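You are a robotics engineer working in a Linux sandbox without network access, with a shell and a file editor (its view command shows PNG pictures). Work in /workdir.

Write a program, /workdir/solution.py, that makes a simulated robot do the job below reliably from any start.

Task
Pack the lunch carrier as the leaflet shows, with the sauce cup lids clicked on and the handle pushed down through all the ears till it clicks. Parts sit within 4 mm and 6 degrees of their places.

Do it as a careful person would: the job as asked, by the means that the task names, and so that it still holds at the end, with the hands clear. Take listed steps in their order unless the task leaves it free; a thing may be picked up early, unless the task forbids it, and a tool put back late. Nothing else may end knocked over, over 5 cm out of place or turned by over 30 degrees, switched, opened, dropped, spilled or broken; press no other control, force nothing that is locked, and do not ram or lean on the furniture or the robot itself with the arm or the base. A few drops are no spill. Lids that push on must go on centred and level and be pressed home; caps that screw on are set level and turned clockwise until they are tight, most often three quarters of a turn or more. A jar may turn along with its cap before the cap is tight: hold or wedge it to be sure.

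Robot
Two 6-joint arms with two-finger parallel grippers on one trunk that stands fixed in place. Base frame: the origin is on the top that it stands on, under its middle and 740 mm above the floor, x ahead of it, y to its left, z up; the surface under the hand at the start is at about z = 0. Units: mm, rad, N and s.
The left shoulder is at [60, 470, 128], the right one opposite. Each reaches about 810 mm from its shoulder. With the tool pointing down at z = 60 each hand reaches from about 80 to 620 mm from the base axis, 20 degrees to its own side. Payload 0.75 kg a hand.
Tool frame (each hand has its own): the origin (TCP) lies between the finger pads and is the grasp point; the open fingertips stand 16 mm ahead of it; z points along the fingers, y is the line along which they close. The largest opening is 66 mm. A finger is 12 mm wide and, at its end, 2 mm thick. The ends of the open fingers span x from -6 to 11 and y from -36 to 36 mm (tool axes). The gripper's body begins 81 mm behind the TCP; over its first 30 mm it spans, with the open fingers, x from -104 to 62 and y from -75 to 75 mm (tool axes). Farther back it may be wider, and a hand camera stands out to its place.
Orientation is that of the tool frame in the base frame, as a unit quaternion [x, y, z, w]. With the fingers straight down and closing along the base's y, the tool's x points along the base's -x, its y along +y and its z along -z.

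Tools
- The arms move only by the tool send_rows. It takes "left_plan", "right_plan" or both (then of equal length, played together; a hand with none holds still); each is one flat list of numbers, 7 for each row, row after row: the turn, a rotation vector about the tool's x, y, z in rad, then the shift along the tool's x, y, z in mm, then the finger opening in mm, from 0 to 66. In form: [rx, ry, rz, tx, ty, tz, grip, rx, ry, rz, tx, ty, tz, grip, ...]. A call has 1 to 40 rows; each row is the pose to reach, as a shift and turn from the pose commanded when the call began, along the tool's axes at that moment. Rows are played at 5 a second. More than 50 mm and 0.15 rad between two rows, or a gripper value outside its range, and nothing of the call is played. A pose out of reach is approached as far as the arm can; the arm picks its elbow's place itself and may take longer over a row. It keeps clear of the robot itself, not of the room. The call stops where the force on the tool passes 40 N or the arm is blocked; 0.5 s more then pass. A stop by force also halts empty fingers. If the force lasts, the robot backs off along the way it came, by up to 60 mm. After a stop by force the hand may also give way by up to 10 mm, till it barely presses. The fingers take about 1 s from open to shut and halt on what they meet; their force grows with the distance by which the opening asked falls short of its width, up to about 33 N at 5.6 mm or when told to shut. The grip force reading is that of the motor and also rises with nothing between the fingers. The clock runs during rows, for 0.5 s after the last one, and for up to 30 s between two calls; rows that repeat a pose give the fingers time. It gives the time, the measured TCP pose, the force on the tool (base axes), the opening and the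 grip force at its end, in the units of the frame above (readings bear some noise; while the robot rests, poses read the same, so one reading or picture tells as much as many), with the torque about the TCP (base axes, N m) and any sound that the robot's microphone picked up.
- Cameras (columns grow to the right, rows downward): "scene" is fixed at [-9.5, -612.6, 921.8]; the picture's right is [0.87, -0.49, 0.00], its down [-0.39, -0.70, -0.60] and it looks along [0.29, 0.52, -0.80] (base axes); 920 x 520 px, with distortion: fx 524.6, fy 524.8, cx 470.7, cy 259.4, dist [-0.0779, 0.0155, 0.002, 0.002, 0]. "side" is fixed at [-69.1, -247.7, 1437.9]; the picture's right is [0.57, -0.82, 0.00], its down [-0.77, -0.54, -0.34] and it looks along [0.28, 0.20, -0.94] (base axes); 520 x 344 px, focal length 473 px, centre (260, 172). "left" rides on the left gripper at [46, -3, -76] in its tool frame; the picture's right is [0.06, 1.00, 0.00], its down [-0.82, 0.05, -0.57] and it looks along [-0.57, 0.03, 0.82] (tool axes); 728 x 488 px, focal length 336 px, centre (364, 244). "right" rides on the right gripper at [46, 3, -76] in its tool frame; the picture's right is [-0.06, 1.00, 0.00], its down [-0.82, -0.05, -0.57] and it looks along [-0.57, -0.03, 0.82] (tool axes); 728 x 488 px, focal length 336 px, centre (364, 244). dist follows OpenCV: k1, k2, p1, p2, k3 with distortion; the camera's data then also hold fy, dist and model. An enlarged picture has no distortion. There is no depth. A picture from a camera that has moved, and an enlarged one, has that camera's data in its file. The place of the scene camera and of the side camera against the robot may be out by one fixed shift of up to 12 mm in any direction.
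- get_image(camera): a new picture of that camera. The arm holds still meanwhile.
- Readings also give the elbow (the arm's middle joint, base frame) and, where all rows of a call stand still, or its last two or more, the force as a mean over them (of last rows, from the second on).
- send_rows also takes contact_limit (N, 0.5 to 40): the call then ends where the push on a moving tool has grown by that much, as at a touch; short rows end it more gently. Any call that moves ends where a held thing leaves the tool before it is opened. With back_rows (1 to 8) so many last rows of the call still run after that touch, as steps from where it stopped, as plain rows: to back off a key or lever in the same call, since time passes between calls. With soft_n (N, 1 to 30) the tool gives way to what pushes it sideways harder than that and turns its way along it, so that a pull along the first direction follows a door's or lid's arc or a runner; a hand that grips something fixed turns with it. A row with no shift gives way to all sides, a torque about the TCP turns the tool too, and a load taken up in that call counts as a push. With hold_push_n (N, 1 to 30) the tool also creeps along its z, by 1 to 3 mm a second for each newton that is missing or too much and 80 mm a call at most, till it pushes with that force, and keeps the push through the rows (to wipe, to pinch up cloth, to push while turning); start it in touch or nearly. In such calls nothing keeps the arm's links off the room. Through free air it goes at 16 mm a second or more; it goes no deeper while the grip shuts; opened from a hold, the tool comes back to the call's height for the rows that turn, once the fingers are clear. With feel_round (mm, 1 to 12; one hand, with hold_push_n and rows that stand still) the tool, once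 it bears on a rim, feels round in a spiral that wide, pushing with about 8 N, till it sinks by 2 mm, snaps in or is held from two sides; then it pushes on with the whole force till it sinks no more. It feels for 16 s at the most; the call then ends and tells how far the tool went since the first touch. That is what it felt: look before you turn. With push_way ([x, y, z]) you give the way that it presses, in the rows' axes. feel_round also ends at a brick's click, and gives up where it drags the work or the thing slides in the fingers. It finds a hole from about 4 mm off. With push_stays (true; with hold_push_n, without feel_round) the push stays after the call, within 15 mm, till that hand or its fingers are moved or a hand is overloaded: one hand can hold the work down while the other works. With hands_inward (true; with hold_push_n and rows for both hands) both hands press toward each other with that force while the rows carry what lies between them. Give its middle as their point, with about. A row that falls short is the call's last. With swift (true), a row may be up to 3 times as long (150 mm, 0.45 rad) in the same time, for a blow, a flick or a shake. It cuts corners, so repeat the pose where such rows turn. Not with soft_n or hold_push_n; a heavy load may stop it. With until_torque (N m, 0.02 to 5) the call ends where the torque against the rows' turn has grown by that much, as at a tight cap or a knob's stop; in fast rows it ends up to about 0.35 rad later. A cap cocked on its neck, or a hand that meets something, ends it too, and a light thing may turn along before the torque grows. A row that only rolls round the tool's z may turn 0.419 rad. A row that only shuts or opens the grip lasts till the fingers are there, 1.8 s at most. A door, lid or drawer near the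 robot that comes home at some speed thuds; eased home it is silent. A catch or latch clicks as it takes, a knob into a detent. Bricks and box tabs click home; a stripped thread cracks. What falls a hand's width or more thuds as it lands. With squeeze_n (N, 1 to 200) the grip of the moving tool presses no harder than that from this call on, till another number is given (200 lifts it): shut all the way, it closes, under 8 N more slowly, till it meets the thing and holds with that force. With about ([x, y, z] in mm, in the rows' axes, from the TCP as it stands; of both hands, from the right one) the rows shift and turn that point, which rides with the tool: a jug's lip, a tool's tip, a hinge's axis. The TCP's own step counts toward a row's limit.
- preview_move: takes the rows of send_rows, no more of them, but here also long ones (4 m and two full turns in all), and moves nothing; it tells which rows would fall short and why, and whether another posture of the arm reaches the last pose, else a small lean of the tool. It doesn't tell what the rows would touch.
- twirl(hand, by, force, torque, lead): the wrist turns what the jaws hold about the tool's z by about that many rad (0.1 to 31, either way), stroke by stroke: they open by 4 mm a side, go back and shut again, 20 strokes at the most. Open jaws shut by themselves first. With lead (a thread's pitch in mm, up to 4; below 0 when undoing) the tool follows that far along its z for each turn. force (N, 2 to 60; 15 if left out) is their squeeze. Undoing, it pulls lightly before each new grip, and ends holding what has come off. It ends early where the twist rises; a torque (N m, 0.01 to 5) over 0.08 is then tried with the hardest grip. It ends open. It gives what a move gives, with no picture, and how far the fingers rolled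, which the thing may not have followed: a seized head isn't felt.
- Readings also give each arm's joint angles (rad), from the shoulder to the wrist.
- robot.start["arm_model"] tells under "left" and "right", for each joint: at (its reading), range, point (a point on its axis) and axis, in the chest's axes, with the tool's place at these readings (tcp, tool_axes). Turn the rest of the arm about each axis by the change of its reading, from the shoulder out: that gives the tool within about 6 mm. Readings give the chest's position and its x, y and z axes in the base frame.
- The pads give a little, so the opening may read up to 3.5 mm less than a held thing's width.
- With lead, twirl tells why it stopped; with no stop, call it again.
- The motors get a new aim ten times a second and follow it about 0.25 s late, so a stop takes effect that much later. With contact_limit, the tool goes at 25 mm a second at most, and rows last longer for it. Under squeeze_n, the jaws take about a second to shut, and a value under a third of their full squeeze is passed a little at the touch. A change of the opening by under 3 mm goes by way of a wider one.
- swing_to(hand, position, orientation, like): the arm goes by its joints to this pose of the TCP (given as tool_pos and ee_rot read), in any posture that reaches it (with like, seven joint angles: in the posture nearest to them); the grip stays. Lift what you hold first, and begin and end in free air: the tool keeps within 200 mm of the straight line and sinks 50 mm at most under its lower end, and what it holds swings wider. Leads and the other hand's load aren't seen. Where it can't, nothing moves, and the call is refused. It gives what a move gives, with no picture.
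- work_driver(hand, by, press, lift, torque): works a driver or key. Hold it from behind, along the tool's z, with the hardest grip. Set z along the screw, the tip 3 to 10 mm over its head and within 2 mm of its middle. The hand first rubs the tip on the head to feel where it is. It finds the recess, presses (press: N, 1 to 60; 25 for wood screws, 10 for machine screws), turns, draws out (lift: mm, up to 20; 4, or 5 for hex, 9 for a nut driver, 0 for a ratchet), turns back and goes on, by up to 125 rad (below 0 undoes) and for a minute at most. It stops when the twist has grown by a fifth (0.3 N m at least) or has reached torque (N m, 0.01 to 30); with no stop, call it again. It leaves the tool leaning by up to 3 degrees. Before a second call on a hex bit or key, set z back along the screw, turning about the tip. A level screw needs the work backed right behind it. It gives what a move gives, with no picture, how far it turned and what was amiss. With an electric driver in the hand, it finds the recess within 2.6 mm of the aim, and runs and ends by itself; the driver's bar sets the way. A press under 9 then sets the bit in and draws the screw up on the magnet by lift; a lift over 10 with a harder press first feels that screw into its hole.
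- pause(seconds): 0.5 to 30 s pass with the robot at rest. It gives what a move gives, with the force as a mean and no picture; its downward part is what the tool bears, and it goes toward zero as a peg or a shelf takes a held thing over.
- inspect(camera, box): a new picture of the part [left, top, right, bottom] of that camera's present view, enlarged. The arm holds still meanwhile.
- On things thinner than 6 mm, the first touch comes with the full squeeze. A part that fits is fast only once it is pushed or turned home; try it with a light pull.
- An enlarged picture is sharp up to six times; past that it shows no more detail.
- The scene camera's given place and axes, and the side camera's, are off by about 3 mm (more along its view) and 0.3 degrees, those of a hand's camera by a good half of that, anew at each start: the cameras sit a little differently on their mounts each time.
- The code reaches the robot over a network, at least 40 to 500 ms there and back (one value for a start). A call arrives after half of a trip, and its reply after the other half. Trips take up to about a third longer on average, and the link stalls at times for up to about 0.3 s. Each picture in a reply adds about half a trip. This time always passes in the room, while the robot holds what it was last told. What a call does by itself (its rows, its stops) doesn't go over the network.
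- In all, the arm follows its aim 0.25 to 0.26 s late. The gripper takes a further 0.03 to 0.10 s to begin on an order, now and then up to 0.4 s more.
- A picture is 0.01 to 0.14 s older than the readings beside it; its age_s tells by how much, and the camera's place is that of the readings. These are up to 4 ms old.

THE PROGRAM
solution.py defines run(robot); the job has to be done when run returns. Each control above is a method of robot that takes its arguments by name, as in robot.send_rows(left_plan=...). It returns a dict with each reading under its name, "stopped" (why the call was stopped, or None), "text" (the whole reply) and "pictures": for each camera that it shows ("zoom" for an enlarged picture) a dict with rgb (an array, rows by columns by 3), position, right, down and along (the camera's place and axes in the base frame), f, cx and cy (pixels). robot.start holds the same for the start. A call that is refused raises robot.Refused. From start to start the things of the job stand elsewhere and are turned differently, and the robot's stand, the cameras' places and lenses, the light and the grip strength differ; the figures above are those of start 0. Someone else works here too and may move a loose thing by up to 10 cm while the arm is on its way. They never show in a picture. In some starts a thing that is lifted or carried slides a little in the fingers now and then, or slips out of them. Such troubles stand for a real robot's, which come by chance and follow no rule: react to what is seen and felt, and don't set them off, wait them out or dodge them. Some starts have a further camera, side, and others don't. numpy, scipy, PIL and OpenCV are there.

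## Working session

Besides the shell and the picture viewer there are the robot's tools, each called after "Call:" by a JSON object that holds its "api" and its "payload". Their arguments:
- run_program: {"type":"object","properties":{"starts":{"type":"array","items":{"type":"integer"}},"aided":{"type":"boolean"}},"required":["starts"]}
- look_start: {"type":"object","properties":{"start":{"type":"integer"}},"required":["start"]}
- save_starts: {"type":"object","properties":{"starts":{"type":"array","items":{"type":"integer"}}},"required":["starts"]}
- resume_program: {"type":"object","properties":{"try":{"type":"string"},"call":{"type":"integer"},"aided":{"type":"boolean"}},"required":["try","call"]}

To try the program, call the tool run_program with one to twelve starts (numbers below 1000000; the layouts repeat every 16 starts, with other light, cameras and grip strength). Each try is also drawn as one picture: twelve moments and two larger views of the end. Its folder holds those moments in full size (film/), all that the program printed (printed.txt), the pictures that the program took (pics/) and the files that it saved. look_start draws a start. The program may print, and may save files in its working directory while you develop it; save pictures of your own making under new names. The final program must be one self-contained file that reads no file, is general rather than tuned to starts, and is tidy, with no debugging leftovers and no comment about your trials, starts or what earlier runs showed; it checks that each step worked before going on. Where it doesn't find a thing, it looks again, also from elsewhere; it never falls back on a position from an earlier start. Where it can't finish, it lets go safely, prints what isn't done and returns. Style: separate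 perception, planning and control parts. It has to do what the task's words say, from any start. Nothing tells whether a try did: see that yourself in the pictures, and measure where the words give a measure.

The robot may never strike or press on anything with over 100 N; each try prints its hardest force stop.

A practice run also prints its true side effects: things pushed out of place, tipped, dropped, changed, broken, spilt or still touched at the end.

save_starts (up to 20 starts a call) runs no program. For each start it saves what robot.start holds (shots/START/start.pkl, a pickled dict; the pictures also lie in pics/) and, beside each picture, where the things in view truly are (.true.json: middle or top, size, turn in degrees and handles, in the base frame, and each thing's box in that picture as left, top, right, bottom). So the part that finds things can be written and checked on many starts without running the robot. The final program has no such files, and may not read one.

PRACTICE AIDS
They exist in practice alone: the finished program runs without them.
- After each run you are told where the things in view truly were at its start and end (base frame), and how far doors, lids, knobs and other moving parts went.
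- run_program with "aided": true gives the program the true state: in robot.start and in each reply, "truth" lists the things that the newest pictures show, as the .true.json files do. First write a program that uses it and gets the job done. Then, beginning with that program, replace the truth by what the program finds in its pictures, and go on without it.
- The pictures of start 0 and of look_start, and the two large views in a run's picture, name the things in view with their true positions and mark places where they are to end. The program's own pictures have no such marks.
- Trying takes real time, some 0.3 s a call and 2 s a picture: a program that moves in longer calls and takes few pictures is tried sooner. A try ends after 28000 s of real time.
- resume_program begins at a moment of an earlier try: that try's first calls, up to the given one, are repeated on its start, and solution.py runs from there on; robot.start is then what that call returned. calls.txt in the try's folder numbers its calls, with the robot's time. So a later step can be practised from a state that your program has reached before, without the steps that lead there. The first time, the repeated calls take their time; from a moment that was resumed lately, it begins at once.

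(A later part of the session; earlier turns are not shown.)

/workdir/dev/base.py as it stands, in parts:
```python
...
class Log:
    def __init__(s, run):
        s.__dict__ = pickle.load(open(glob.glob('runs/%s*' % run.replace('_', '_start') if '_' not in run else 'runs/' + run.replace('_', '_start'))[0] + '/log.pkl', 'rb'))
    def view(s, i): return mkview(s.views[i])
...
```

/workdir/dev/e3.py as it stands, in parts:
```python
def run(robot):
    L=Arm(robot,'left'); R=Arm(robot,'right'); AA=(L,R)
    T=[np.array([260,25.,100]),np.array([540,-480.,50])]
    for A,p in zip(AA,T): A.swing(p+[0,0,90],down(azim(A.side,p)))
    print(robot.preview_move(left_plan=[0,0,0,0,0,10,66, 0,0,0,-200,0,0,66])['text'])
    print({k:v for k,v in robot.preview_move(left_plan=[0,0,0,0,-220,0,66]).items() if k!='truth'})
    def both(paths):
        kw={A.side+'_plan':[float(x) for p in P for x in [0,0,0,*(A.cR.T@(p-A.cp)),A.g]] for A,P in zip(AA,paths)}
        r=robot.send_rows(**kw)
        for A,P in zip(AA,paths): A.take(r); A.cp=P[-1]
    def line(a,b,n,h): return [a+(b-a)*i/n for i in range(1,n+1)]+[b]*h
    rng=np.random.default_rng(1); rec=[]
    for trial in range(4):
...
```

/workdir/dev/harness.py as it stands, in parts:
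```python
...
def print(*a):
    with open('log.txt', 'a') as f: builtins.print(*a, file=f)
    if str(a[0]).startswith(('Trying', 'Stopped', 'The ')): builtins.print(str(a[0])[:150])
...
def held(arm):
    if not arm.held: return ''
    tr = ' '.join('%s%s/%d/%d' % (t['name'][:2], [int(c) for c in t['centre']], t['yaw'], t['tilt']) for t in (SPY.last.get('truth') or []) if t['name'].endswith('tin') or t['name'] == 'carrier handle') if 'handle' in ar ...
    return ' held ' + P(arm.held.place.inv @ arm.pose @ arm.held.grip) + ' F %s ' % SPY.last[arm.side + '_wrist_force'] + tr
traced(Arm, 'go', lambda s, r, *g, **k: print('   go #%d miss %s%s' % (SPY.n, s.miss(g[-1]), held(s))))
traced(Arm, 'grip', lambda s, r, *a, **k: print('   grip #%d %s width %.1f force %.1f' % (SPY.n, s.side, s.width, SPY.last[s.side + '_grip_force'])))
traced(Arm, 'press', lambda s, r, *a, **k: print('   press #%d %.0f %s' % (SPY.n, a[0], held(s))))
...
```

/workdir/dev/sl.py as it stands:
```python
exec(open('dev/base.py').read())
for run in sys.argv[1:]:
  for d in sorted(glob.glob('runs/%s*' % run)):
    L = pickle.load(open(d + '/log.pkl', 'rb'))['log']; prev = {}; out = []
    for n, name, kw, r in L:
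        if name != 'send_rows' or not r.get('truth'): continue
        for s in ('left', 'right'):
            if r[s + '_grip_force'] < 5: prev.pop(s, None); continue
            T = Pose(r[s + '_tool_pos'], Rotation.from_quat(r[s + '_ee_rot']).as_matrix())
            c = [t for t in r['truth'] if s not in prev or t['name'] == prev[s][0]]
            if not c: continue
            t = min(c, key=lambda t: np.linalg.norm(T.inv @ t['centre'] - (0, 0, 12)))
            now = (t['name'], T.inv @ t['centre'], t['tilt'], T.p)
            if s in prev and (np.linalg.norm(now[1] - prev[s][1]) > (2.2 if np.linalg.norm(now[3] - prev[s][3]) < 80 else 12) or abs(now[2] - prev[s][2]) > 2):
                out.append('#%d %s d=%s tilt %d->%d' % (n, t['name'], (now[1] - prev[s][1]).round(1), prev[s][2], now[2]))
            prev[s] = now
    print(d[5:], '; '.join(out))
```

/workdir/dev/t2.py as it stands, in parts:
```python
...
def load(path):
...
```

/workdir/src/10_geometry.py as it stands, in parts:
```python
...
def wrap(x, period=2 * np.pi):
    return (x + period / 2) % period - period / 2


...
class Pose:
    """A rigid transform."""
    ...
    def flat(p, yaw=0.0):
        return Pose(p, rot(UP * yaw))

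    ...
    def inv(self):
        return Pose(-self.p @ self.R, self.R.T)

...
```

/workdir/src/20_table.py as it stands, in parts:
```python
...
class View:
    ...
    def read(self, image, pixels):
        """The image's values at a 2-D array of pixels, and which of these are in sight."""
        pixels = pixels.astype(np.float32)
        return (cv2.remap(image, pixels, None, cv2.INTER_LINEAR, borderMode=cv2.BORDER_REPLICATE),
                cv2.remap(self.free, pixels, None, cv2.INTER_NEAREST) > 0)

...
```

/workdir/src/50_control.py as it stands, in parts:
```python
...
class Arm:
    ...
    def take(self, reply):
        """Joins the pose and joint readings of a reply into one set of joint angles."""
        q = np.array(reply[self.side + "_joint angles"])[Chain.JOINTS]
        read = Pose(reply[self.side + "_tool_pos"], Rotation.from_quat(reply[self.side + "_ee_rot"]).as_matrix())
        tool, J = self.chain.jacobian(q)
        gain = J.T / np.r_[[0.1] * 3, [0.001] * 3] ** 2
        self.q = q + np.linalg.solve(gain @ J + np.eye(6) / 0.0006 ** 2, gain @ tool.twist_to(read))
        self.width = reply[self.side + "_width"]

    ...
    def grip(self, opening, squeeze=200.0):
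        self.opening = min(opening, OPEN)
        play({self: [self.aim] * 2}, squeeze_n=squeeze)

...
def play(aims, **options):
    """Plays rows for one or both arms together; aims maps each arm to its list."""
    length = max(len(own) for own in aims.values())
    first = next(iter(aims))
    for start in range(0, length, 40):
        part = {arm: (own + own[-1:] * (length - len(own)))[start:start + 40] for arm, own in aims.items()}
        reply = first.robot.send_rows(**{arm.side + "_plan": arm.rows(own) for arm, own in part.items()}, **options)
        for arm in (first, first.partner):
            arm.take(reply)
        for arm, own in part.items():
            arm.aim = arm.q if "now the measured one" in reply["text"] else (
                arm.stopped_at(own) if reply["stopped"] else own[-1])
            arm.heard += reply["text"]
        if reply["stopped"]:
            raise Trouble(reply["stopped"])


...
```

```bash
cd /workdir && awk '/^STEP 7/{c++} c==1' runs/015_start9/log.txt | cut -c1-170 | head -24; awk '/^STEP 7/{c++} c==1' runs/015_start13/log.txt | cut -c1-170 | head -26; cat dev/base.py; cat > dev/tr.py <<'E'
exec(open('dev/base.py').read())
run,name,a,b=sys.argv[1:5]
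L=pickle.load(open(glob.glob('runs/%s'%run.replace('_','_start'))[0]+'/log.pkl','rb'))['log']
for n,nm,kw,r in L:
    if int(a)<=n<=int(b) and nm=='send_rows':
        s='left' if 'left_plan' in kw else 'right'
        print(n,s,r[s+'_tool_pos'],'w',r[s+'_width'],r[s+'_grip_force'],'F',r[s+'_wrist_force'],[(t['centre'],t['yaw'],t['tilt']) for t in r.get('truth',[]) if t['name'] in name.split(',')])
E
python3 dev/tr.py 015_9 "spring roll,cream tin" 244 268
```

```text
STEP 7 spring roll after call 236 t=439 cpu 20
   fit113 Roll v1 share 1.00 moved [ 1.2  2.7 -0. ] [ 0.  -0.  -0.3] -> [ 109.5 -195.8   -0. ]
   go #243 miss [ 0.  -0.2  1. ]
   fit114 Roll v1 share 1.00 moved [0.4 0.  0. ] [ 0. -0.  0.] -> [ 109.9 -195.8    0. ]
   fit115 Roll v2 share 1.00 moved [-0.2 -0.  -0. ] [ 0. -0.  0.] -> [ 109.7 -195.8   -0. ]
   go #246 miss [-0.5 -0.1  0.2]
   go #247 miss [-0.3  1.2 -0.1]
   grip #248 right width 29.8 force 9.5
   go #249 miss [-1.5  2.3  0.8] held [ 54.  185.5  -7.5] yaw 49.5 tilt [-0.3  0.1] F [1.2, -1.1, -5.8] 
   fit116 Roll v2 share 0.63 moved [ 0.1 -0.1  0.1] [-0.1  0.1 -0. ] -> [ 1.7 -0.1 24.3]
   fit117 Roll v2 share 0.74 moved [ 0.2  0.4 -0. ] [-3.3  0.5  0.3] -> [ 1.8  0.4 24.1]
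   fit118 Roll v2 share 0.90 moved [ 0.3  1.3 -0.3] [-7.2  0.   0.3] -> [ 1.8  1.3 23.8]
   fit119 Tin v2 share 0.97 moved [ 0.1  0.2 -0. ] [ 0.  -0.  -0.3] -> [238.1 -20.2  46.3]
   go #255 miss [ 1.  -0.6 -0.2] held [ 1.2  0.  47.7] yaw -0.3 tilt [-0.3 -0.4] F [-4.6, -9.3, -2.1] 
   go #256 miss [ 1.8 -1.1 -1.5] held [ 2.2 -0.4 22.1] yaw -0.1 tilt [-0.1  0.2] F [0.7, 2.0, 2.9] 
   go #257 miss [-2.9  0.6 -0.9] held [-2.9 -0.6 22.7] yaw 0.4 tilt [0.2 0.1] F [0.9, 0.9, 2.6] 
   go #258 miss [ 1.9 -1.4 -1.3] held [ 2.4 -0.5 22.2] yaw -0.3 tilt [-0.2  0. ] F [-0.5, 0.8, 3.0] 
   go #259 miss [ 0.3 -0.3 -1.6] held [ 0.4 -0.3 22. ] yaw -0.2 tilt [-0.   0.4] F [-0.8, -0.4, 2.2] 
   fit120 PackedRoll v2 share 0.80 moved [-0.3 -0.1  0. ] [-0.1  0.3 -0. ] -> [ 1.6  1.2 23.8]
   fit121 PackedRoll v2 share 0.85 moved [-0.4 -0.5 -0. ] [ 1.   0.9 -0.2] -> [ 1.5  0.8 23.8]
   go #263 miss [-0.6 -0.6  0.3] held [ 0.4 -1.7 14.9] yaw -0.0 tilt [0.8 1.3] F [0.4, 0.2, 3.4] 
   grip #264 right width 33.8 force 0.0
   go #265 miss [0.8 1.4 1.1]
   fit122 Tin v2 share 0.94 moved [0.2 2.2 0. ] [-0. -0.  0.] -> [238.3 -18.1  46.3]
STEP 7 spring roll after call 197 t=350 cpu 18
   fit99 Roll v1 share 0.97 moved [ 0.6 -1.   0. ] [ 0.  -0.   0.3] -> [  57.5 -101.8    0. ]
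   go #204 miss [-2.5 -0.1  0.2]
   fit100 Roll v1 share 0.83 moved [-0.1 -0.1  0. ] [ 0. -0.  0.] -> [  57.4 -101.9    0. ]
   fit101 Roll v2 share 0.88 moved [0.1 0.  0. ] [ 0. -0. -0.] -> [  57.5 -101.9    0. ]
   go #207 miss [-0.7  0.4  0.5]
   go #208 miss [0.2 0.1 0.1]
   grip #209 right width 30.0 force 9.7
   go #210 miss [-0.2  0.9 -0.4] held [-105.8 -147.3   -8.7] yaw 60.7 tilt [-0.3  0.6] F [1.2, -0.5, -5.9] 
   fit102 Roll v2 share 0.81 moved [ 0.1 -0.1 -0. ] [-0.   0.2 -0. ] -> [ 1.7 -0.1 23. ]
   fit103 Roll v2 share 0.85 moved [ 0.2 -0.6  0.1] [ 2.1  0.6 -0.2] -> [ 1.8 -0.6 23. ]
   fit104 Tin v2 share 0.97 moved [ 0.1  0.  -0. ] [-0.   0.  -0.4] -> [195.8 -15.4  46.3]
   go #216 miss [-0.1 -0.1 -0.9] held [-0.   0.2 47.1] yaw -0.3 tilt [0.2 0. ] F [-3.6, -10.7, -2.0] 
   go #217 miss [-1.  -0.6 -2.5] held [ 0.8  1.  21.9] yaw -0.2 tilt [-0.1 -0.2] F [1.0, 3.0, 1.7] 
   go #218 miss [ 1.9 -0.6 -0.3] held [-2.1  0.1 24.2] yaw 0.2 tilt [ 0.2 -0.1] F [-1.4, -1.5, 1.1] 
   go #219 miss [-1.1  1.   0.3] held [ 1.4 -0.7 24.7] yaw -0.0 tilt [-0.2  0.1] F [1.8, 1.3, 3.1] 
   go #220 miss [ 0.2 -0.4 -0.7] held [-0.3  0.4 23.8] yaw -0.2 tilt [-0.  -0.2] F [-0.5, -0.2, 3.1] 
   fit105 PackedRoll v2 share 0.69 moved [-0.1  0.   0.1] [0.  0.3 0. ] -> [ 1.6 -0.6 23.1]
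   fit106 PackedRoll v2 share 0.64 moved [-0.4 -0.  -0.1] [0.3 0.5 0.3] -> [ 1.4 -0.6 23. ]
   fit107 PackedRoll v2 share 0.76 moved [-0.5 -1.4 -0.5] [ 6.1 -0.2  0.9] -> [ 1.3 -2.  22.5]
   go #224 miss [-0.1 -0.4 -1.9] held [-0.4  1.  13.5] yaw -0.2 tilt [ 0.2 -0.2] F [-0.2, 0.4, 2.2] 
   grip #225 right width 33.7 force 0.1
   go #226 miss [-0.2 -0.2 -0.3]
   fit108 Tin v2 share 0.97 moved [-0.  -0.5 -0. ] [-0.   0.   0.5] -> [195.8 -15.9  46.3]
   fit109 PackedRoll v2 share 0.76 moved [-1.7 -0.9 -0. ] [ 0.   0.  -5.5] -> [201.2   5.1  53.3]
   fit110 Tin v2 share 0.97 moved [-0.1 -0.1 -0.2] [-0.1  0.2  0. ] -> [195.7 -16.1  46.1]
import sys, time, glob, pickle; sys.path.insert(0, 'dev')
exec(''.join(open(f).read() for f in sorted(glob.glob('src/*.py'))))
np.set_printoptions(suppress=True, linewidth=200, precision=2)
def mkview(d):
    rgb = d['rgb'] if d['rgb'].ndim == 3 else cv2.imdecode(d['rgb'], 1)
    v = View(dict(rgb=rgb, f=d['f'][0], fy=d['f'][1], cx=d['c'][0] + .5, cy=d['c'][1] + .5, position=d['p'], right=d['R'][:, 0], down=d['R'][:, 1], along=d['R'][:, 2]))
    v.free = d['free'] if d['free'].shape == rgb.shape[:2] else cv2.imdecode(d['free'], 0); v.wood = d['wood']; return v
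def loadsv(n):
    vs, tr = pickle.load(open('dev/sv_%s.pkl' % n, 'rb')); return [mkview(d) for d in vs], tr
def sheet(ims, cols, path='view/a.png'):
    ims = [im if im.ndim == 3 else np.dstack([im] * 3) for im in ims]
    h = max(i.shape[0] for i in ims); w = max(i.shape[1] for i in ims)
    ims = [np.pad(i, ((0, h - i.shape[0] + 2), (0, w - i.shape[1] + 2), (0, 0))) for i in ims]
    while len(ims) % cols: ims.append(ims[0] * 0)
    cv2.imwrite(path, np.clip(np.vstack([np.hstack(ims[i:i + cols]) for i in range(0, len(ims), cols)]), 0, 255).astype(np.uint8)[..., ::-1])
def draw(v, shape, pose, size=260, base=None, reach=2.5, margin=1.35):
    c = pose @ (0, 0, shape.height / 2); px = v.project(c); r = margin * max(shape.radius, shape.height / 2) * v.focal[0] / max((v.pose.inv @ c)[2], 20)
    if (v.pose.inv @ c)[2] < 20 or (px < -r / 3).any() or (px > v.size + r / 3).any(): return None
    r = min(r, 400)
    k = size / 2 / r; M = np.array([[k, 0, size / 2 - k * px[0]], [0, k, size / 2 - k * px[1]]])
    src = v.rgb if base is None else np.dstack([np.clip(tone(v, base) * 200, 0, 255).astype(np.uint8)] * 3)
    im = cv2.warpAffine(src, M, (size, size), flags=cv2.INTER_CUBIC)
    if hasattr(shape, 'outline'):
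        for e in shape.outline(pose.inv @ v.pose.p):
            if not len(e.points): continue
            w = pose @ e.points; w = w + e.swell * unit(np.cross(w - v.pose.p, e.tangents @ pose.R.T))
            for q in v.project(w): cv2.circle(im, tuple(int(a) for a in np.clip((M[:, :2] @ q + M[:, 2]) * 16, -1e6, 1e6)), 10, (0, 255, 0), -1, cv2.LINE_AA, 4)
    return im
class Log:
    def __init__(s, run):
        s.__dict__ = pickle.load(open(glob.glob('runs/%s*' % run.replace('_', '_start') if '_' not in run else 'runs/' + run.replace('_', '_start'))[0] + '/log.pkl', 'rb'))
    def view(s, i): return mkview(s.views[i])
    def fit(s, i):
        f = s.fits[i]; sh = object.__new__(globals()[f['shape'][0]]); sh.__dict__.update(f['shape'][1]); vs = []
        for j, p, R in f['views']: v = s.view(j); v.pose = Pose(p, R); v.id = j; vs.append(v)
        return sh, Pose(*f['pose']), Pose(*f['out']), vs, f
def label(im, t):
    im = np.ascontiguousarray(im); cv2.putText(im, t, (3, 14), 0, 0.5, (255, 0, 255), 1, cv2.LINE_AA); return im
246 right [114.0, -207.8, 45.6] w 50.0 0.0 F [0.3, 1.4, 3.6] [([238.0, -22.0, 72.0], 157.0, 0), ([293.0, -272.0, 17.0], -165.0, 0), ([110.0, -197.0, 13.0], -152.0, 0)]
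247 right [114.3, -206.7, 24.8] w 50.0 0.2 F [-0.9, 1.1, 4.0] [([238.0, -22.0, 72.0], 157.0, 0), ([293.0, -272.0, 17.0], -165.0, 0), ([110.0, -197.0, 13.0], -152.0, 0)]
248 right [115.4, -207.4, 23.5] w 29.8 9.5 F [1.3, 2.4, 3.0] [([238.0, -22.0, 72.0], 157.0, 0), ([293.0, -272.0, 17.0], -165.0, 0), ([110.0, -197.0, 13.0], -153.0, 0)]
249 right [113.7, -204.9, 69.3] w 29.8 9.3 F [1.2, -1.1, -5.8] [([238.0, -22.0, 72.0], 157.0, 0), ([293.0, -272.0, 17.0], -165.0, 0), ([109.0, -195.0, 58.0], -153.0, 0)]
250 right [183.1, -168.3, 132.5] w 29.8 9.8 F [-2.7, -6.0, -2.6] [([238.0, -22.0, 72.0], 157.0, 0), ([293.0, -272.0, 17.0], -165.0, 0), ([176.0, -160.0, 122.0], 3.0, 0)]
251 right [234.4, -52.6, 138.9] w 29.8 9.4 F [-4.1, -10.4, -4.1] [([238.0, -22.0, 72.0], 157.0, 0), ([293.0, -272.0, 17.0], -165.0, 0), ([228.0, -44.0, 128.0], -23.0, 0)]
255 right [236.7, -51.3, 124.7] w 29.8 10.2 F [-4.6, -9.3, -2.1] [([238.0, -22.0, 72.0], 157.0, 0), ([293.0, -272.0, 17.0], -165.0, 0), ([230.0, -44.0, 113.0], -23.0, 7)]
256 right [237.5, -52.1, 99.1] w 29.8 10.2 F [0.7, 2.0, 2.9] [([238.0, -22.0, 72.0], 157.0, 0), ([293.0, -272.0, 17.0], -165.0, 0), ([231.0, -45.0, 88.0], -23.0, 7)]
257 right [232.9, -50.4, 99.6] w 29.8 9.9 F [0.9, 0.9, 2.6] [([238.0, -22.0, 72.0], 157.0, 0), ([293.0, -272.0, 17.0], -165.0, 0), ([226.0, -43.0, 88.0], -22.0, 7)]
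258 right [237.6, -52.4, 99.2] w 29.8 9.6 F [-0.5, 0.8, 3.0] [([238.0, -22.0, 72.0], 157.0, 0), ([293.0, -272.0, 17.0], -165.0, 0), ([231.0, -45.0, 88.0], -23.0, 7)]
259 right [236.1, -51.3, 99.0] w 29.8 9.5 F [-0.8, -0.4, 2.2] [([238.0, -22.0, 72.0], 157.0, 0), ([293.0, -272.0, 17.0], -165.0, 0), ([229.0, -44.0, 87.0], -23.0, 7)]
263 right [235.4, -52.0, 92.0] w 29.8 9.8 F [0.4, 0.2, 3.4] [([238.0, -22.0, 72.0], 157.0, 0), ([293.0, -272.0, 17.0], -165.0, 0), ([229.0, -45.0, 80.0], -23.0, 7)]
264 right [234.6, -51.9, 91.5] w 33.8 0.0 F [-0.6, -1.5, 2.8] [([238.0, -19.0, 72.0], 157.0, 0), ([293.0, -272.0, 17.0], -165.0, 0), ([226.0, -52.0, 67.0], -22.0, 42)]
265 right [237.8, -44.8, 137.2] w 33.8 0.1 F [-1.7, -5.8, -1.4] [([238.0, -19.0, 72.0], 157.0, 0), ([293.0, -272.0, 17.0], -165.0, 0), ([226.0, -52.0, 67.0], -22.0, 42)]
266 right [225.7, -21.7, 233.8] w 65.8 0.0 F [0.3, -0.1, -4.4] [([238.0, -19.0, 72.0], 157.0, 0), ([293.0, -272.0, 17.0], -165.0, 0), ([226.0, -52.0, 67.0], -22.0, 42)]
```

```bash
cd /workdir && python3 dev/sl.py 015 012 | cut -c1-900; cat dev/fv.py; python3 dev/fv.py 390 015_10 100 104 108 && python3 dev/tr.py 015_13 "spring roll,cream tin" 220 226
```

```text
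015_start10 #178 sauce cup lid d=[-0.5  0.1 -0.6] tilt 0->4; #236 spring roll d=[-1.8 13.1  0.2] tilt 0->1; #296 spring roll d=[15.4  1.7 -0.1] tilt 0->0
015_start13 #187 cream tin d=[ 0.1 -0.1  4.2] tilt 0->1; #389 carrier handle d=[ 0.1 -0.1  0.6] tilt 3->0; #396 carrier handle d=[0.3 3.5 1.4] tilt 0->3
015_start4 
015_start5 #172 sauce cup d=[-13.1   4.2   0.6] tilt 0->1; #315 spring roll d=[-0.1 -0.4 -0.4] tilt 0->3; #368 yellow tin d=[ 10.5 -10.5  -0.9] tilt 1->1; #477 carrier handle d=[0.8 4.9 2.7] tilt 2->5; #487 carrier handle d=[-3.7 -9.1 -7.7] tilt 5->3
015_start7 #415 carrier handle d=[-14.4  -2.1  -6.3] tilt 2->8; #557 carrier handle d=[-0.5 -2.1 -1.5] tilt 6->5
015_start9 #56 teal tin d=[16.6  1.  -0.9] tilt 0->0; #156 sauce cup lid d=[ 0.1 -0.2 -0.2] tilt 0->5; #157 sauce cup lid d=[ 0.1 -0.1  0.7] tilt 5->8; #165 sauce cup lid d=[-0.4  0.2 -0.2] tilt 8->2; #250 spring roll d=[ 5.1 20.8 -0.8] tilt 0->0; #255 spring roll d=[-0.2 -0.1  0.2] tilt 0->7; #308 cream tin d=[-0.  -0.6 -0.3] tilt 0->4
012_start2 #180 cream tin d=[-9.2  9.1 -0.3] tilt 0->0; #209 spring roll d=[ 0.4 13.1 -0.5] tilt 0->1; #219 spring roll d=[-1.1  0.  -1.6] tilt 2->7
012_start3 #46 teal tin d=[-0.3 12.5 -0.6] tilt 0->0; #136 sauce cup lid d=[-0.1  0.5  0.4] tilt 0->7; #137 sauce cup lid d=[ 0.1 -0.1 -0.8] tilt 7->2; #209 spring roll d=[10.3 21.7 -0. ] tilt 0->1; #241 spring roll d=[10.6 14.3 -1.4] tilt 0->0
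012_start4 #197 cream tin d=[-0.2 -0.4  2.6] tilt 1->1
012_start5 #74 sauce cup d=[ -15.8 -100.3   82.4] tilt 0->180
012_start7 #250 spring roll d=[-0.2 -0.5 -0.2] tilt 1->4
012_start8 #138 sauce cup lid d=[-0.5 -2.2 -0.4] tilt 0->0; #180 sauce cup lid d=[-0.1  1.1 -1. ] tilt 0->4; #185 sauce cup lid d=[ 0.5 -1.   0.1] tilt 4->1; #279 spring roll d=[ 0.1 -0.1 -0.3] tilt 4->8
exec(open('dev/base.py').read())
ims = []; size = int(sys.argv[1])
for a in sys.argv[2:]:
    if '_' in a: L = Log(a); continue
    sh, p0, p1, vs, f = L.fit(int(a))
    for v in vs:
        im = draw(v, sh, p1, size, margin=1.3 if sh.radius > 50 else 2.2)
        if im is not None: ims.append(label(im, 'fit%s v%d %.2f' % (a, v.id, f['share'])))
sheet(ims, max(1, 1600 // size))
220 right [201.0, 4.0, 99.1] w 30.0 9.2 F [-0.5, -0.2, 3.1] [([195.0, -18.0, 72.0], 163.0, 0), ([202.0, 4.0, 89.0], 162.0, 3), ([382.0, -359.0, 13.0], 74.0, 0)]
224 right [201.1, 3.3, 88.9] w 30.0 9.5 F [-0.2, 0.4, 2.2] [([195.0, -18.0, 72.0], 163.0, 0), ([202.0, 4.0, 79.0], 162.0, 3), ([382.0, -359.0, 13.0], 74.0, 0)]
225 right [201.1, 2.9, 88.1] w 33.7 0.1 F [-1.5, -4.2, 2.2] [([195.0, -18.0, 72.0], 163.0, 0), ([201.0, 2.0, 66.0], 158.0, 0), ([382.0, -359.0, 13.0], 74.0, 0)]
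226 right [201.8, 4.7, 132.7] w 33.7 0.0 F [-0.5, 1.2, -4.8] [([195.0, -19.0, 72.0], 163.0, 0), ([201.0, 2.0, 66.0], 158.0, 0), ([382.0, -359.0, 13.0], 74.0, 0)]
```

View /workdir/view/a.png

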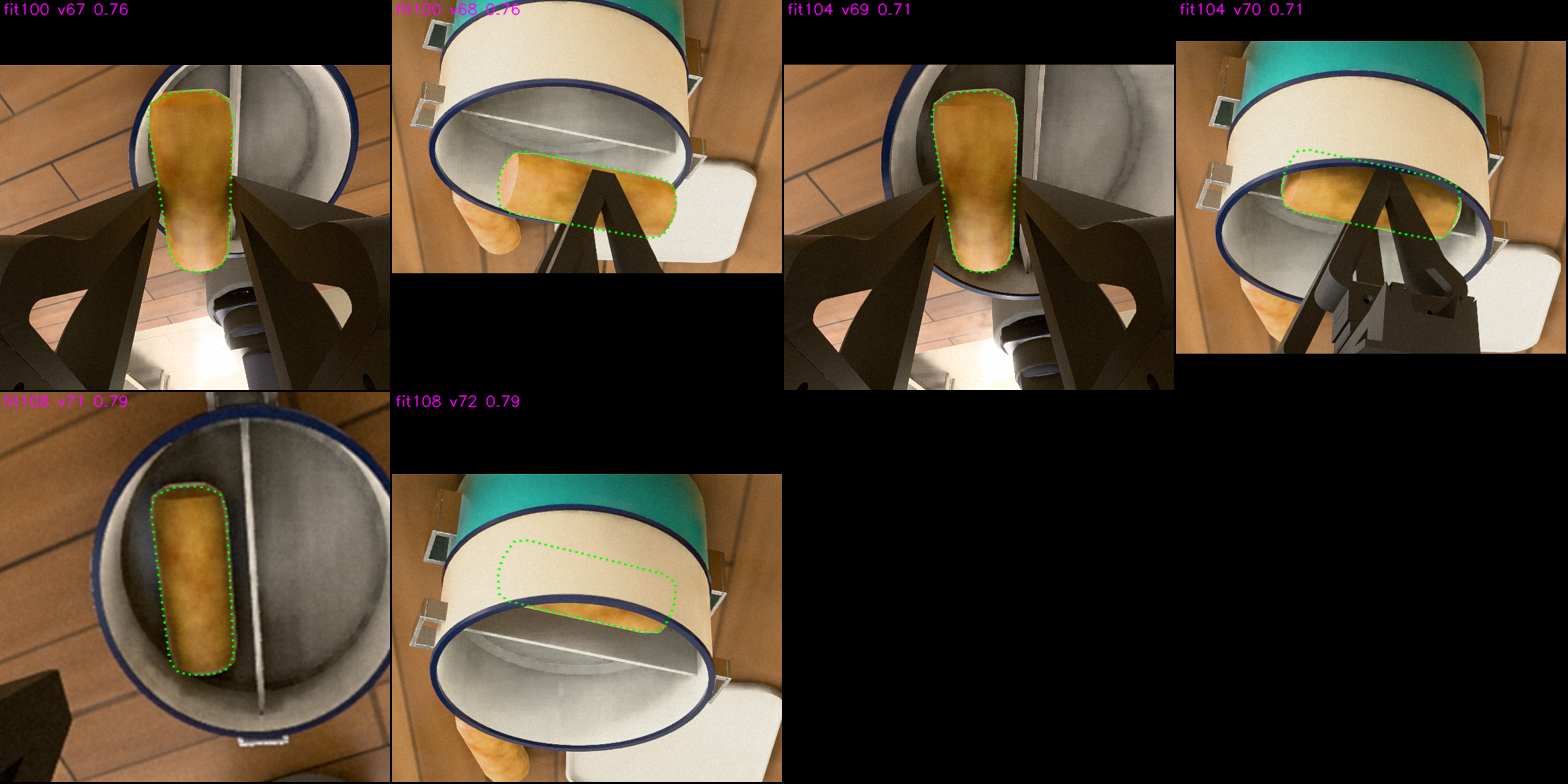

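```bash
cd /workdir && cat > dev/rel.py <<'E'
exec(open('dev/base.py').read())
name,tin=sys.argv[1:3]
for run in sys.argv[3:]:
  for d in sorted(glob.glob('runs/%s*' % run)):
    L = [l for l in pickle.load(open(d + '/log.pkl', 'rb'))['log'] if l[1]=='send_rows']
    for (n0,_,_,a),(n,_,kw,b),(n2,_,_,c) in zip(L,L[1:],L[2:]):
        s='left' if 'left_plan' in kw else 'right'
        if 'squeeze_n' in kw and a[s+'_grip_force']>3 and b[s+'_width']>a[s+'_width']+1:
            o=[]
            for r in (a,b,c):
                t=[t for t in r['truth'] if t['name']==tin]; x=[t for t in r['truth'] if t['name']==name]
                if not t or not x: break
                t=t[0]; x=min(x,key=lambda x:np.linalg.norm(np.subtract(x['centre'],a[s+'_tool_pos'])))
                B=Pose.flat(t['centre'],np.radians(t['yaw'])); p=B.inv@x['centre']
                if np.hypot(*p[:2])>50 or np.linalg.norm(np.subtract(x['centre'],a[s+'_tool_pos']))>40 or not {'spring roll':24,'sauce cup':40,'sauce cup lid':47}[name]<a[s+'_width']<{'spring roll':33,'sauce cup':46,'sauce cup lid':53}[name]: break
                o.append('%s y%d t%d'%((p*(np.sign(p[1]),np.sign(p[1]),1)).round(1),np.degrees(wrap(np.radians(x['yaw']-t['yaw']),np.pi)).round(),x['tilt']))
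            else: print(d[5:],n,' -> '.join(o),'dF',np.subtract(b[s+'_wrist_force'],a[s+'_wrist_force']).round(0))
E
python3 dev/rel.py "spring roll" "cream tin" 012 015; python3 dev/rel.py "sauce cup" "teal tin" 012 015;  python3 dev/rel.py "sauce cup lid" "teal tin" 015
```

```text
012_start2 225 [ 0.1 25.   2. ] y-1 t8 -> [-1.3 22.5 -6. ] y-1 t0 -> [-0.7 22.8 -6. ] y-1 t0 dF [-1. -3.  1.]
012_start2 251 [ 0.3 23.1  3. ] y0 t3 -> [ 0.3 26.2 -6. ] y0 t0 -> [ 0.3 26.2 -6. ] y0 t0 dF [-0.  2. -0.]
012_start3 225 [ 0.2 24.7  5. ] y-1 t2 -> [ 2.4 24.5 -6. ] y-1 t0 -> [ 2.4 24.5 -6. ] y-1 t0 dF [-3. -7. -3.]
012_start3 253 [ 0.2 24.7  1. ] y0 t2 -> [ 0.5 23.8 -6. ] y-1 t0 -> [ 0.2 24.7 -6. ] y-1 t0 dF [-1. -3. -2.]
012_start7 230 [ 1.3 22.8  4. ] y0 t2 -> [ 0.9 23.8 -6. ] y0 t0 -> [-0.  23.4 -7. ] y0 t3 dF [-0. -3.  0.]
012_start7 256 [-0.  23.4  3. ] y0 t4 -> [-1.1 25.3 -4. ] y1 t3 -> [-1.1 25.3 -4. ] y1 t3 dF [1. 0. 1.]
012_start8 246 [ 0.3 26.   7. ] y0 t1 -> [-0.6 25.6 -6. ] y0 t0 -> [-0.6 25.6 -6. ] y0 t0 dF [ 2.  1. -1.]
015_start10 247 [-0.3 25.   9. ] y-1 t0 -> [-2.5 25.4 -6. ] y0 t0 -> [-2.5 25.4 -6. ] y0 t0 dF [-1.  0.  1.]
015_start10 308 [-0. 24.  8.] y0 t1 -> [-0. 24. -6.] y0 t0 -> [-0. 24. -6.] y0 t0 dF [-0. -2. -2.]
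015_start13 225 [ 0.3 23.1  7. ] y-1 t3 -> [-0.1 20.9 -6. ] y-5 t0 -> [-0.4 21.8 -6. ] y-5 t0 dF [-1. -5.  0.]
015_start13 264 [ 2.2 23.7  0. ] y0 t1 -> [ 2.2 23.7 -6. ] y0 t0 -> [ 1.8 23.7 -6. ] y0 t0 dF [-0. -2. -1.]
015_start13 294 [-0.4 24.   9. ] y0 t1 -> [-0.4 24.  -6. ] y0 t0 -> [-0.4 24.  -6. ] y0 t0 dF [-1. -4. -2.]
015_start4 231 [-2.1 24.1  8. ] y-1 t1 -> [-2.1 24.1 -6. ] y-1 t0 -> [-2.1 24.1 -6. ] y-1 t0 dF [ 0. -2. -2.]
015_start4 259 [ 0.1 23.5  7. ] y0 t0 -> [ 1.1 23.7 -6. ] y0 t0 -> [ 1.1 23.7 -6. ] y0 t0 dF [-0. -5. -3.]
015_start5 322 [-0.3 24.3  8. ] y-1 t4 -> [-0.1 22.5 -6. ] y-1 t0 -> [-0.1 22.5 -6. ] y-1 t0 dF [-2. -8. -3.]
015_start5 349 [-0.4 23.4  7. ] y-1 t1 -> [ 0.5 23.8 -6. ] y-1 t0 -> [ 0.5 23.8 -6. ] y-1 t0 dF [-1. -4. -1.]
015_start7 234 [ 0.3 22.5  4. ] y-1 t1 -> [ 0.5 23.8 -6. ] y-1 t0 -> [ 0.5 23.8 -6. ] y-2 t0 dF [-0. -2.  1.]
015_start7 263 [-1.3 23.   6. ] y0 t0 -> [-1.7 24.  -6. ] y0 t0 -> [-1.7 24.  -6. ] y0 t0 dF [ 0. -1.  1.]
015_start7 300 [ 0.5 23.8 -1. ] y0 t0 -> [ 0.5 23.8 -6. ] y0 t0 -> [ 0.5 23.8 -6. ] y0 t0 dF [-1. -2. -1.]
015_start9 264 [-0.7 24.7  8. ] y0 t7 -> [-1.8 35.1 -5. ] y1 t42 -> [-1.8 35.1 -5. ] y1 t42 dF [-1. -2. -1.]
012_start2 84 [-1.2 27.9 -3. ] y45 t0 -> [-1.2 27.9 -3. ] y45 t0 -> [-1.2 27.9 -3. ] y45 t0 dF [-2.  7. -8.]
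012_start2 110 [ 0.7 28.5 -3. ] y-85 t0 -> [ 0.7 28.5 -3. ] y-85 t0 -> [ 0.7 28.5 -3. ] y-85 t0 dF [-1.  2. -5.]
012_start3 84 [ 0.6 29.1 -3. ] y-49 t0 -> [ 0.6 29.1 -3. ] y-49 t0 -> [ 0.6 29.1 -3. ] y-49 t0 dF [-2.  4. -8.]
012_start3 110 [-0.3 28.8 -3. ] y-15 t0 -> [ 0.  27.9 -3. ] y-15 t0 -> [ 0.  27.9 -3. ] y-15 t0 dF [ 3. -4. -8.]
012_start4 92 [-0.4 28.4 -3. ] y-65 t0 -> [-1.4 28.2 -3. ] y-65 t0 -> [-1.4 28.2 -3. ] y-65 t0 dF [-1.  1. -7.]
012_start4 119 [ 0.7 27.6 -3. ] y46 t1 -> [ 0.5 28.6 -3. ] y46 t0 -> [ 0.5 28.6 -3. ] y46 t0 dF [ 1.  0. -5.]
012_start7 84 [ 0.8 26.9 -3. ] y-15 t0 -> [ 0.8 26.9 -3. ] y-15 t0 -> [ 0.8 26.9 -3. ] y-15 t0 dF [ -1.   0. -10.]
012_start7 110 [ 0.5 27.9 -3. ] y-4 t1 -> [ 0.5 27.9 -3. ] y-4 t0 -> [ 0.5 27.9 -3. ] y-3 t0 dF [-1.  5. -7.]
012_start8 85 [-0.  28.2 -3. ] y47 t0 -> [-0.  28.2 -3. ] y47 t0 -> [-0.  28.2 -3. ] y47 t0 dF [ 1.  0. -7.]
012_start8 123 [-1.  27.8 -3. ] y40 t0 -> [-1.  27.8 -3. ] y40 t0 -> [-1.  27.8 -3. ] y40 t0 dF [ 1. -0. -7.]
015_start10 91 [-0.  29.1 -3. ] y-25 t0 -> [-0.  29.1 -3. ] y-25 t0 -> [-0.  29.1 -3. ] y-25 t0 dF [-0.  1. -2.]
015_start10 118 [-0.7 27.9 -3. ] y-60 t0 -> [-1.  28.8 -3. ] y-61 t0 -> [-1.  28.8 -3. ] y-61 t0 dF [ 0.  3. -1.]
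015_start13 87 [-0.7 27.9 -3. ] y23 t0 -> [-0.7 27.9 -3. ] y23 t0 -> [-0.7 27.9 -3. ] y23 t0 dF [ 0.  3. -2.]
015_start13 113 [ 0.2 28.2 -3. ] y-31 t0 -> [ 0.2 28.2 -3. ] y-31 t0 -> [ 0.2 28.2 -3. ] y-31 t0 dF [-0.  0. -2.]
015_start4 88 [-1.4 28.4 -3. ] y-64 t0 -> [-1.4 28.4 -3. ] y-64 t0 -> [-1.4 28.4 -3. ] y-64 t0 dF [-0. -2.  1.]
015_start4 116 [ 0.7 27.9 -2. ] y46 t1 -> [ 0.7 27.9 -3. ] y46 t0 -> [ 0.7 27.9 -3. ] y46 t0 dF [1. 5. 0.]
015_start5 182 [-1.3 28.4 -3. ] y-7 t0 -> [-0.3 28.8 -3. ] y-7 t0 -> [-0.3 28.8 -3. ] y-7 t0 dF [-1.  6. -4.]
015_start5 209 [ 0.  27.9 -3. ] y-10 t0 -> [ 0.  27.9 -3. ] y-10 t0 -> [ 0.  27.9 -3. ] y-10 t0 dF [-2.  5. -5.]
015_start7 89 [ 0.8 26.9 -3. ] y-16 t0 -> [ 0.8 26.9 -3. ] y-16 t0 -> [ 0.8 26.9 -3. ] y-16 t0 dF [-1. -1. -4.]
015_start7 117 [ 0.2 28.8 -3. ] y-5 t0 -> [ 0.2 28.8 -3. ] y-5 t0 -> [ 0.2 28.8 -3. ] y-5 t0 dF [ 0.  5. -6.]
015_start9 97 [ 0.3 26.  -3. ] y3 t1 -> [ 0.3 26.  -3. ] y3 t0 -> [ 0.3 26.  -3. ] y3 t0 dF [-3.  8. -6.]
015_start9 124 [ 1.4 28.6 -3. ] y-90 t0 -> [ 1.  29.5 -3. ] y-90 t0 -> [ 1.  29.5 -3. ] y-90 t0 dF [-4. 10. -5.]
015_start10 152 [ 0.2 28.2 11. ] y-87 t0 -> [ 0.2 28.2 10. ] y-87 t0 -> [ 0.2 28.2 10. ] y-87 t0 dF [ 1. -1. -1.]
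015_start10 190 [ 0.2 28.2 11. ] y-43 t4 -> [ 0.5 27.2 10. ] y-42 t0 -> [ 0.5 27.2 10. ] y-42 t0 dF [ 1.  4. -5.]
015_start13 141 [ 0.5 27.2 10. ] y72 t0 -> [ 0.5 27.2 10. ] y72 t0 -> [ 0.5 27.2 10. ] y72 t0 dF [-0. -0. -3.]
015_start13 167 [ 0.2 28.2 10. ] y22 t0 -> [ 0.2 28.2 10. ] y22 t0 -> [ 0.2 28.2 10. ] y22 t0 dF [-1. -0. -3.]
015_start4 144 [-0.5 28.6 11. ] y6 t1 -> [-0.5 28.6 10. ] y6 t0 -> [-0.5 28.6 10. ] y6 t0 dF [-1. -0. -3.]
015_start4 175 [-1.4 28.4 10. ] y89 t0 -> [-1.4 28.4 10. ] y89 t0 -> [-1.4 28.4 10. ] y89 t0 dF [-0.  2. -2.]
015_start5 237 [ 0.  27.9 10. ] y-68 t0 -> [ 0.  27.9 10. ] y-68 t0 -> [ 0.  27.9 10. ] y-68 t0 dF [ 0. -3. -5.]
015_start5 265 [ 0.  27.9 10. ] y-44 t0 -> [ 0.  27.9 10. ] y-45 t0 -> [ 0.  27.9 10. ] y-45 t0 dF [-1.  0. -4.]
015_start7 143 [ 0.8 26.9 10. ] y-2 t0 -> [ 0.8 26.9 10. ] y-2 t0 -> [ 0.8 26.9 10. ] y-2 t0 dF [-1.  1. -7.]
015_start7 169 [ 0.5 27.9 10. ] y52 t0 -> [ 0.5 27.9 10. ] y52 t0 -> [ 0.5 27.9 10. ] y52 t0 dF [ 0.  1. -5.]
015_start9 176 [-0.5 27.9 11. ] y-68 t1 -> [-0.1 26.9 10. ] y-68 t0 -> [-0.1 26.9 10. ] y-68 t0 dF [-1.  6. -9.]
015_start9 205 [ 0.5 28.2 10. ] y46 t0 -> [ 0.1 29.2 10. ] y46 t0 -> [ 0.1 29.2 10. ] y46 t0 dF [-4. 11. -9.]
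```

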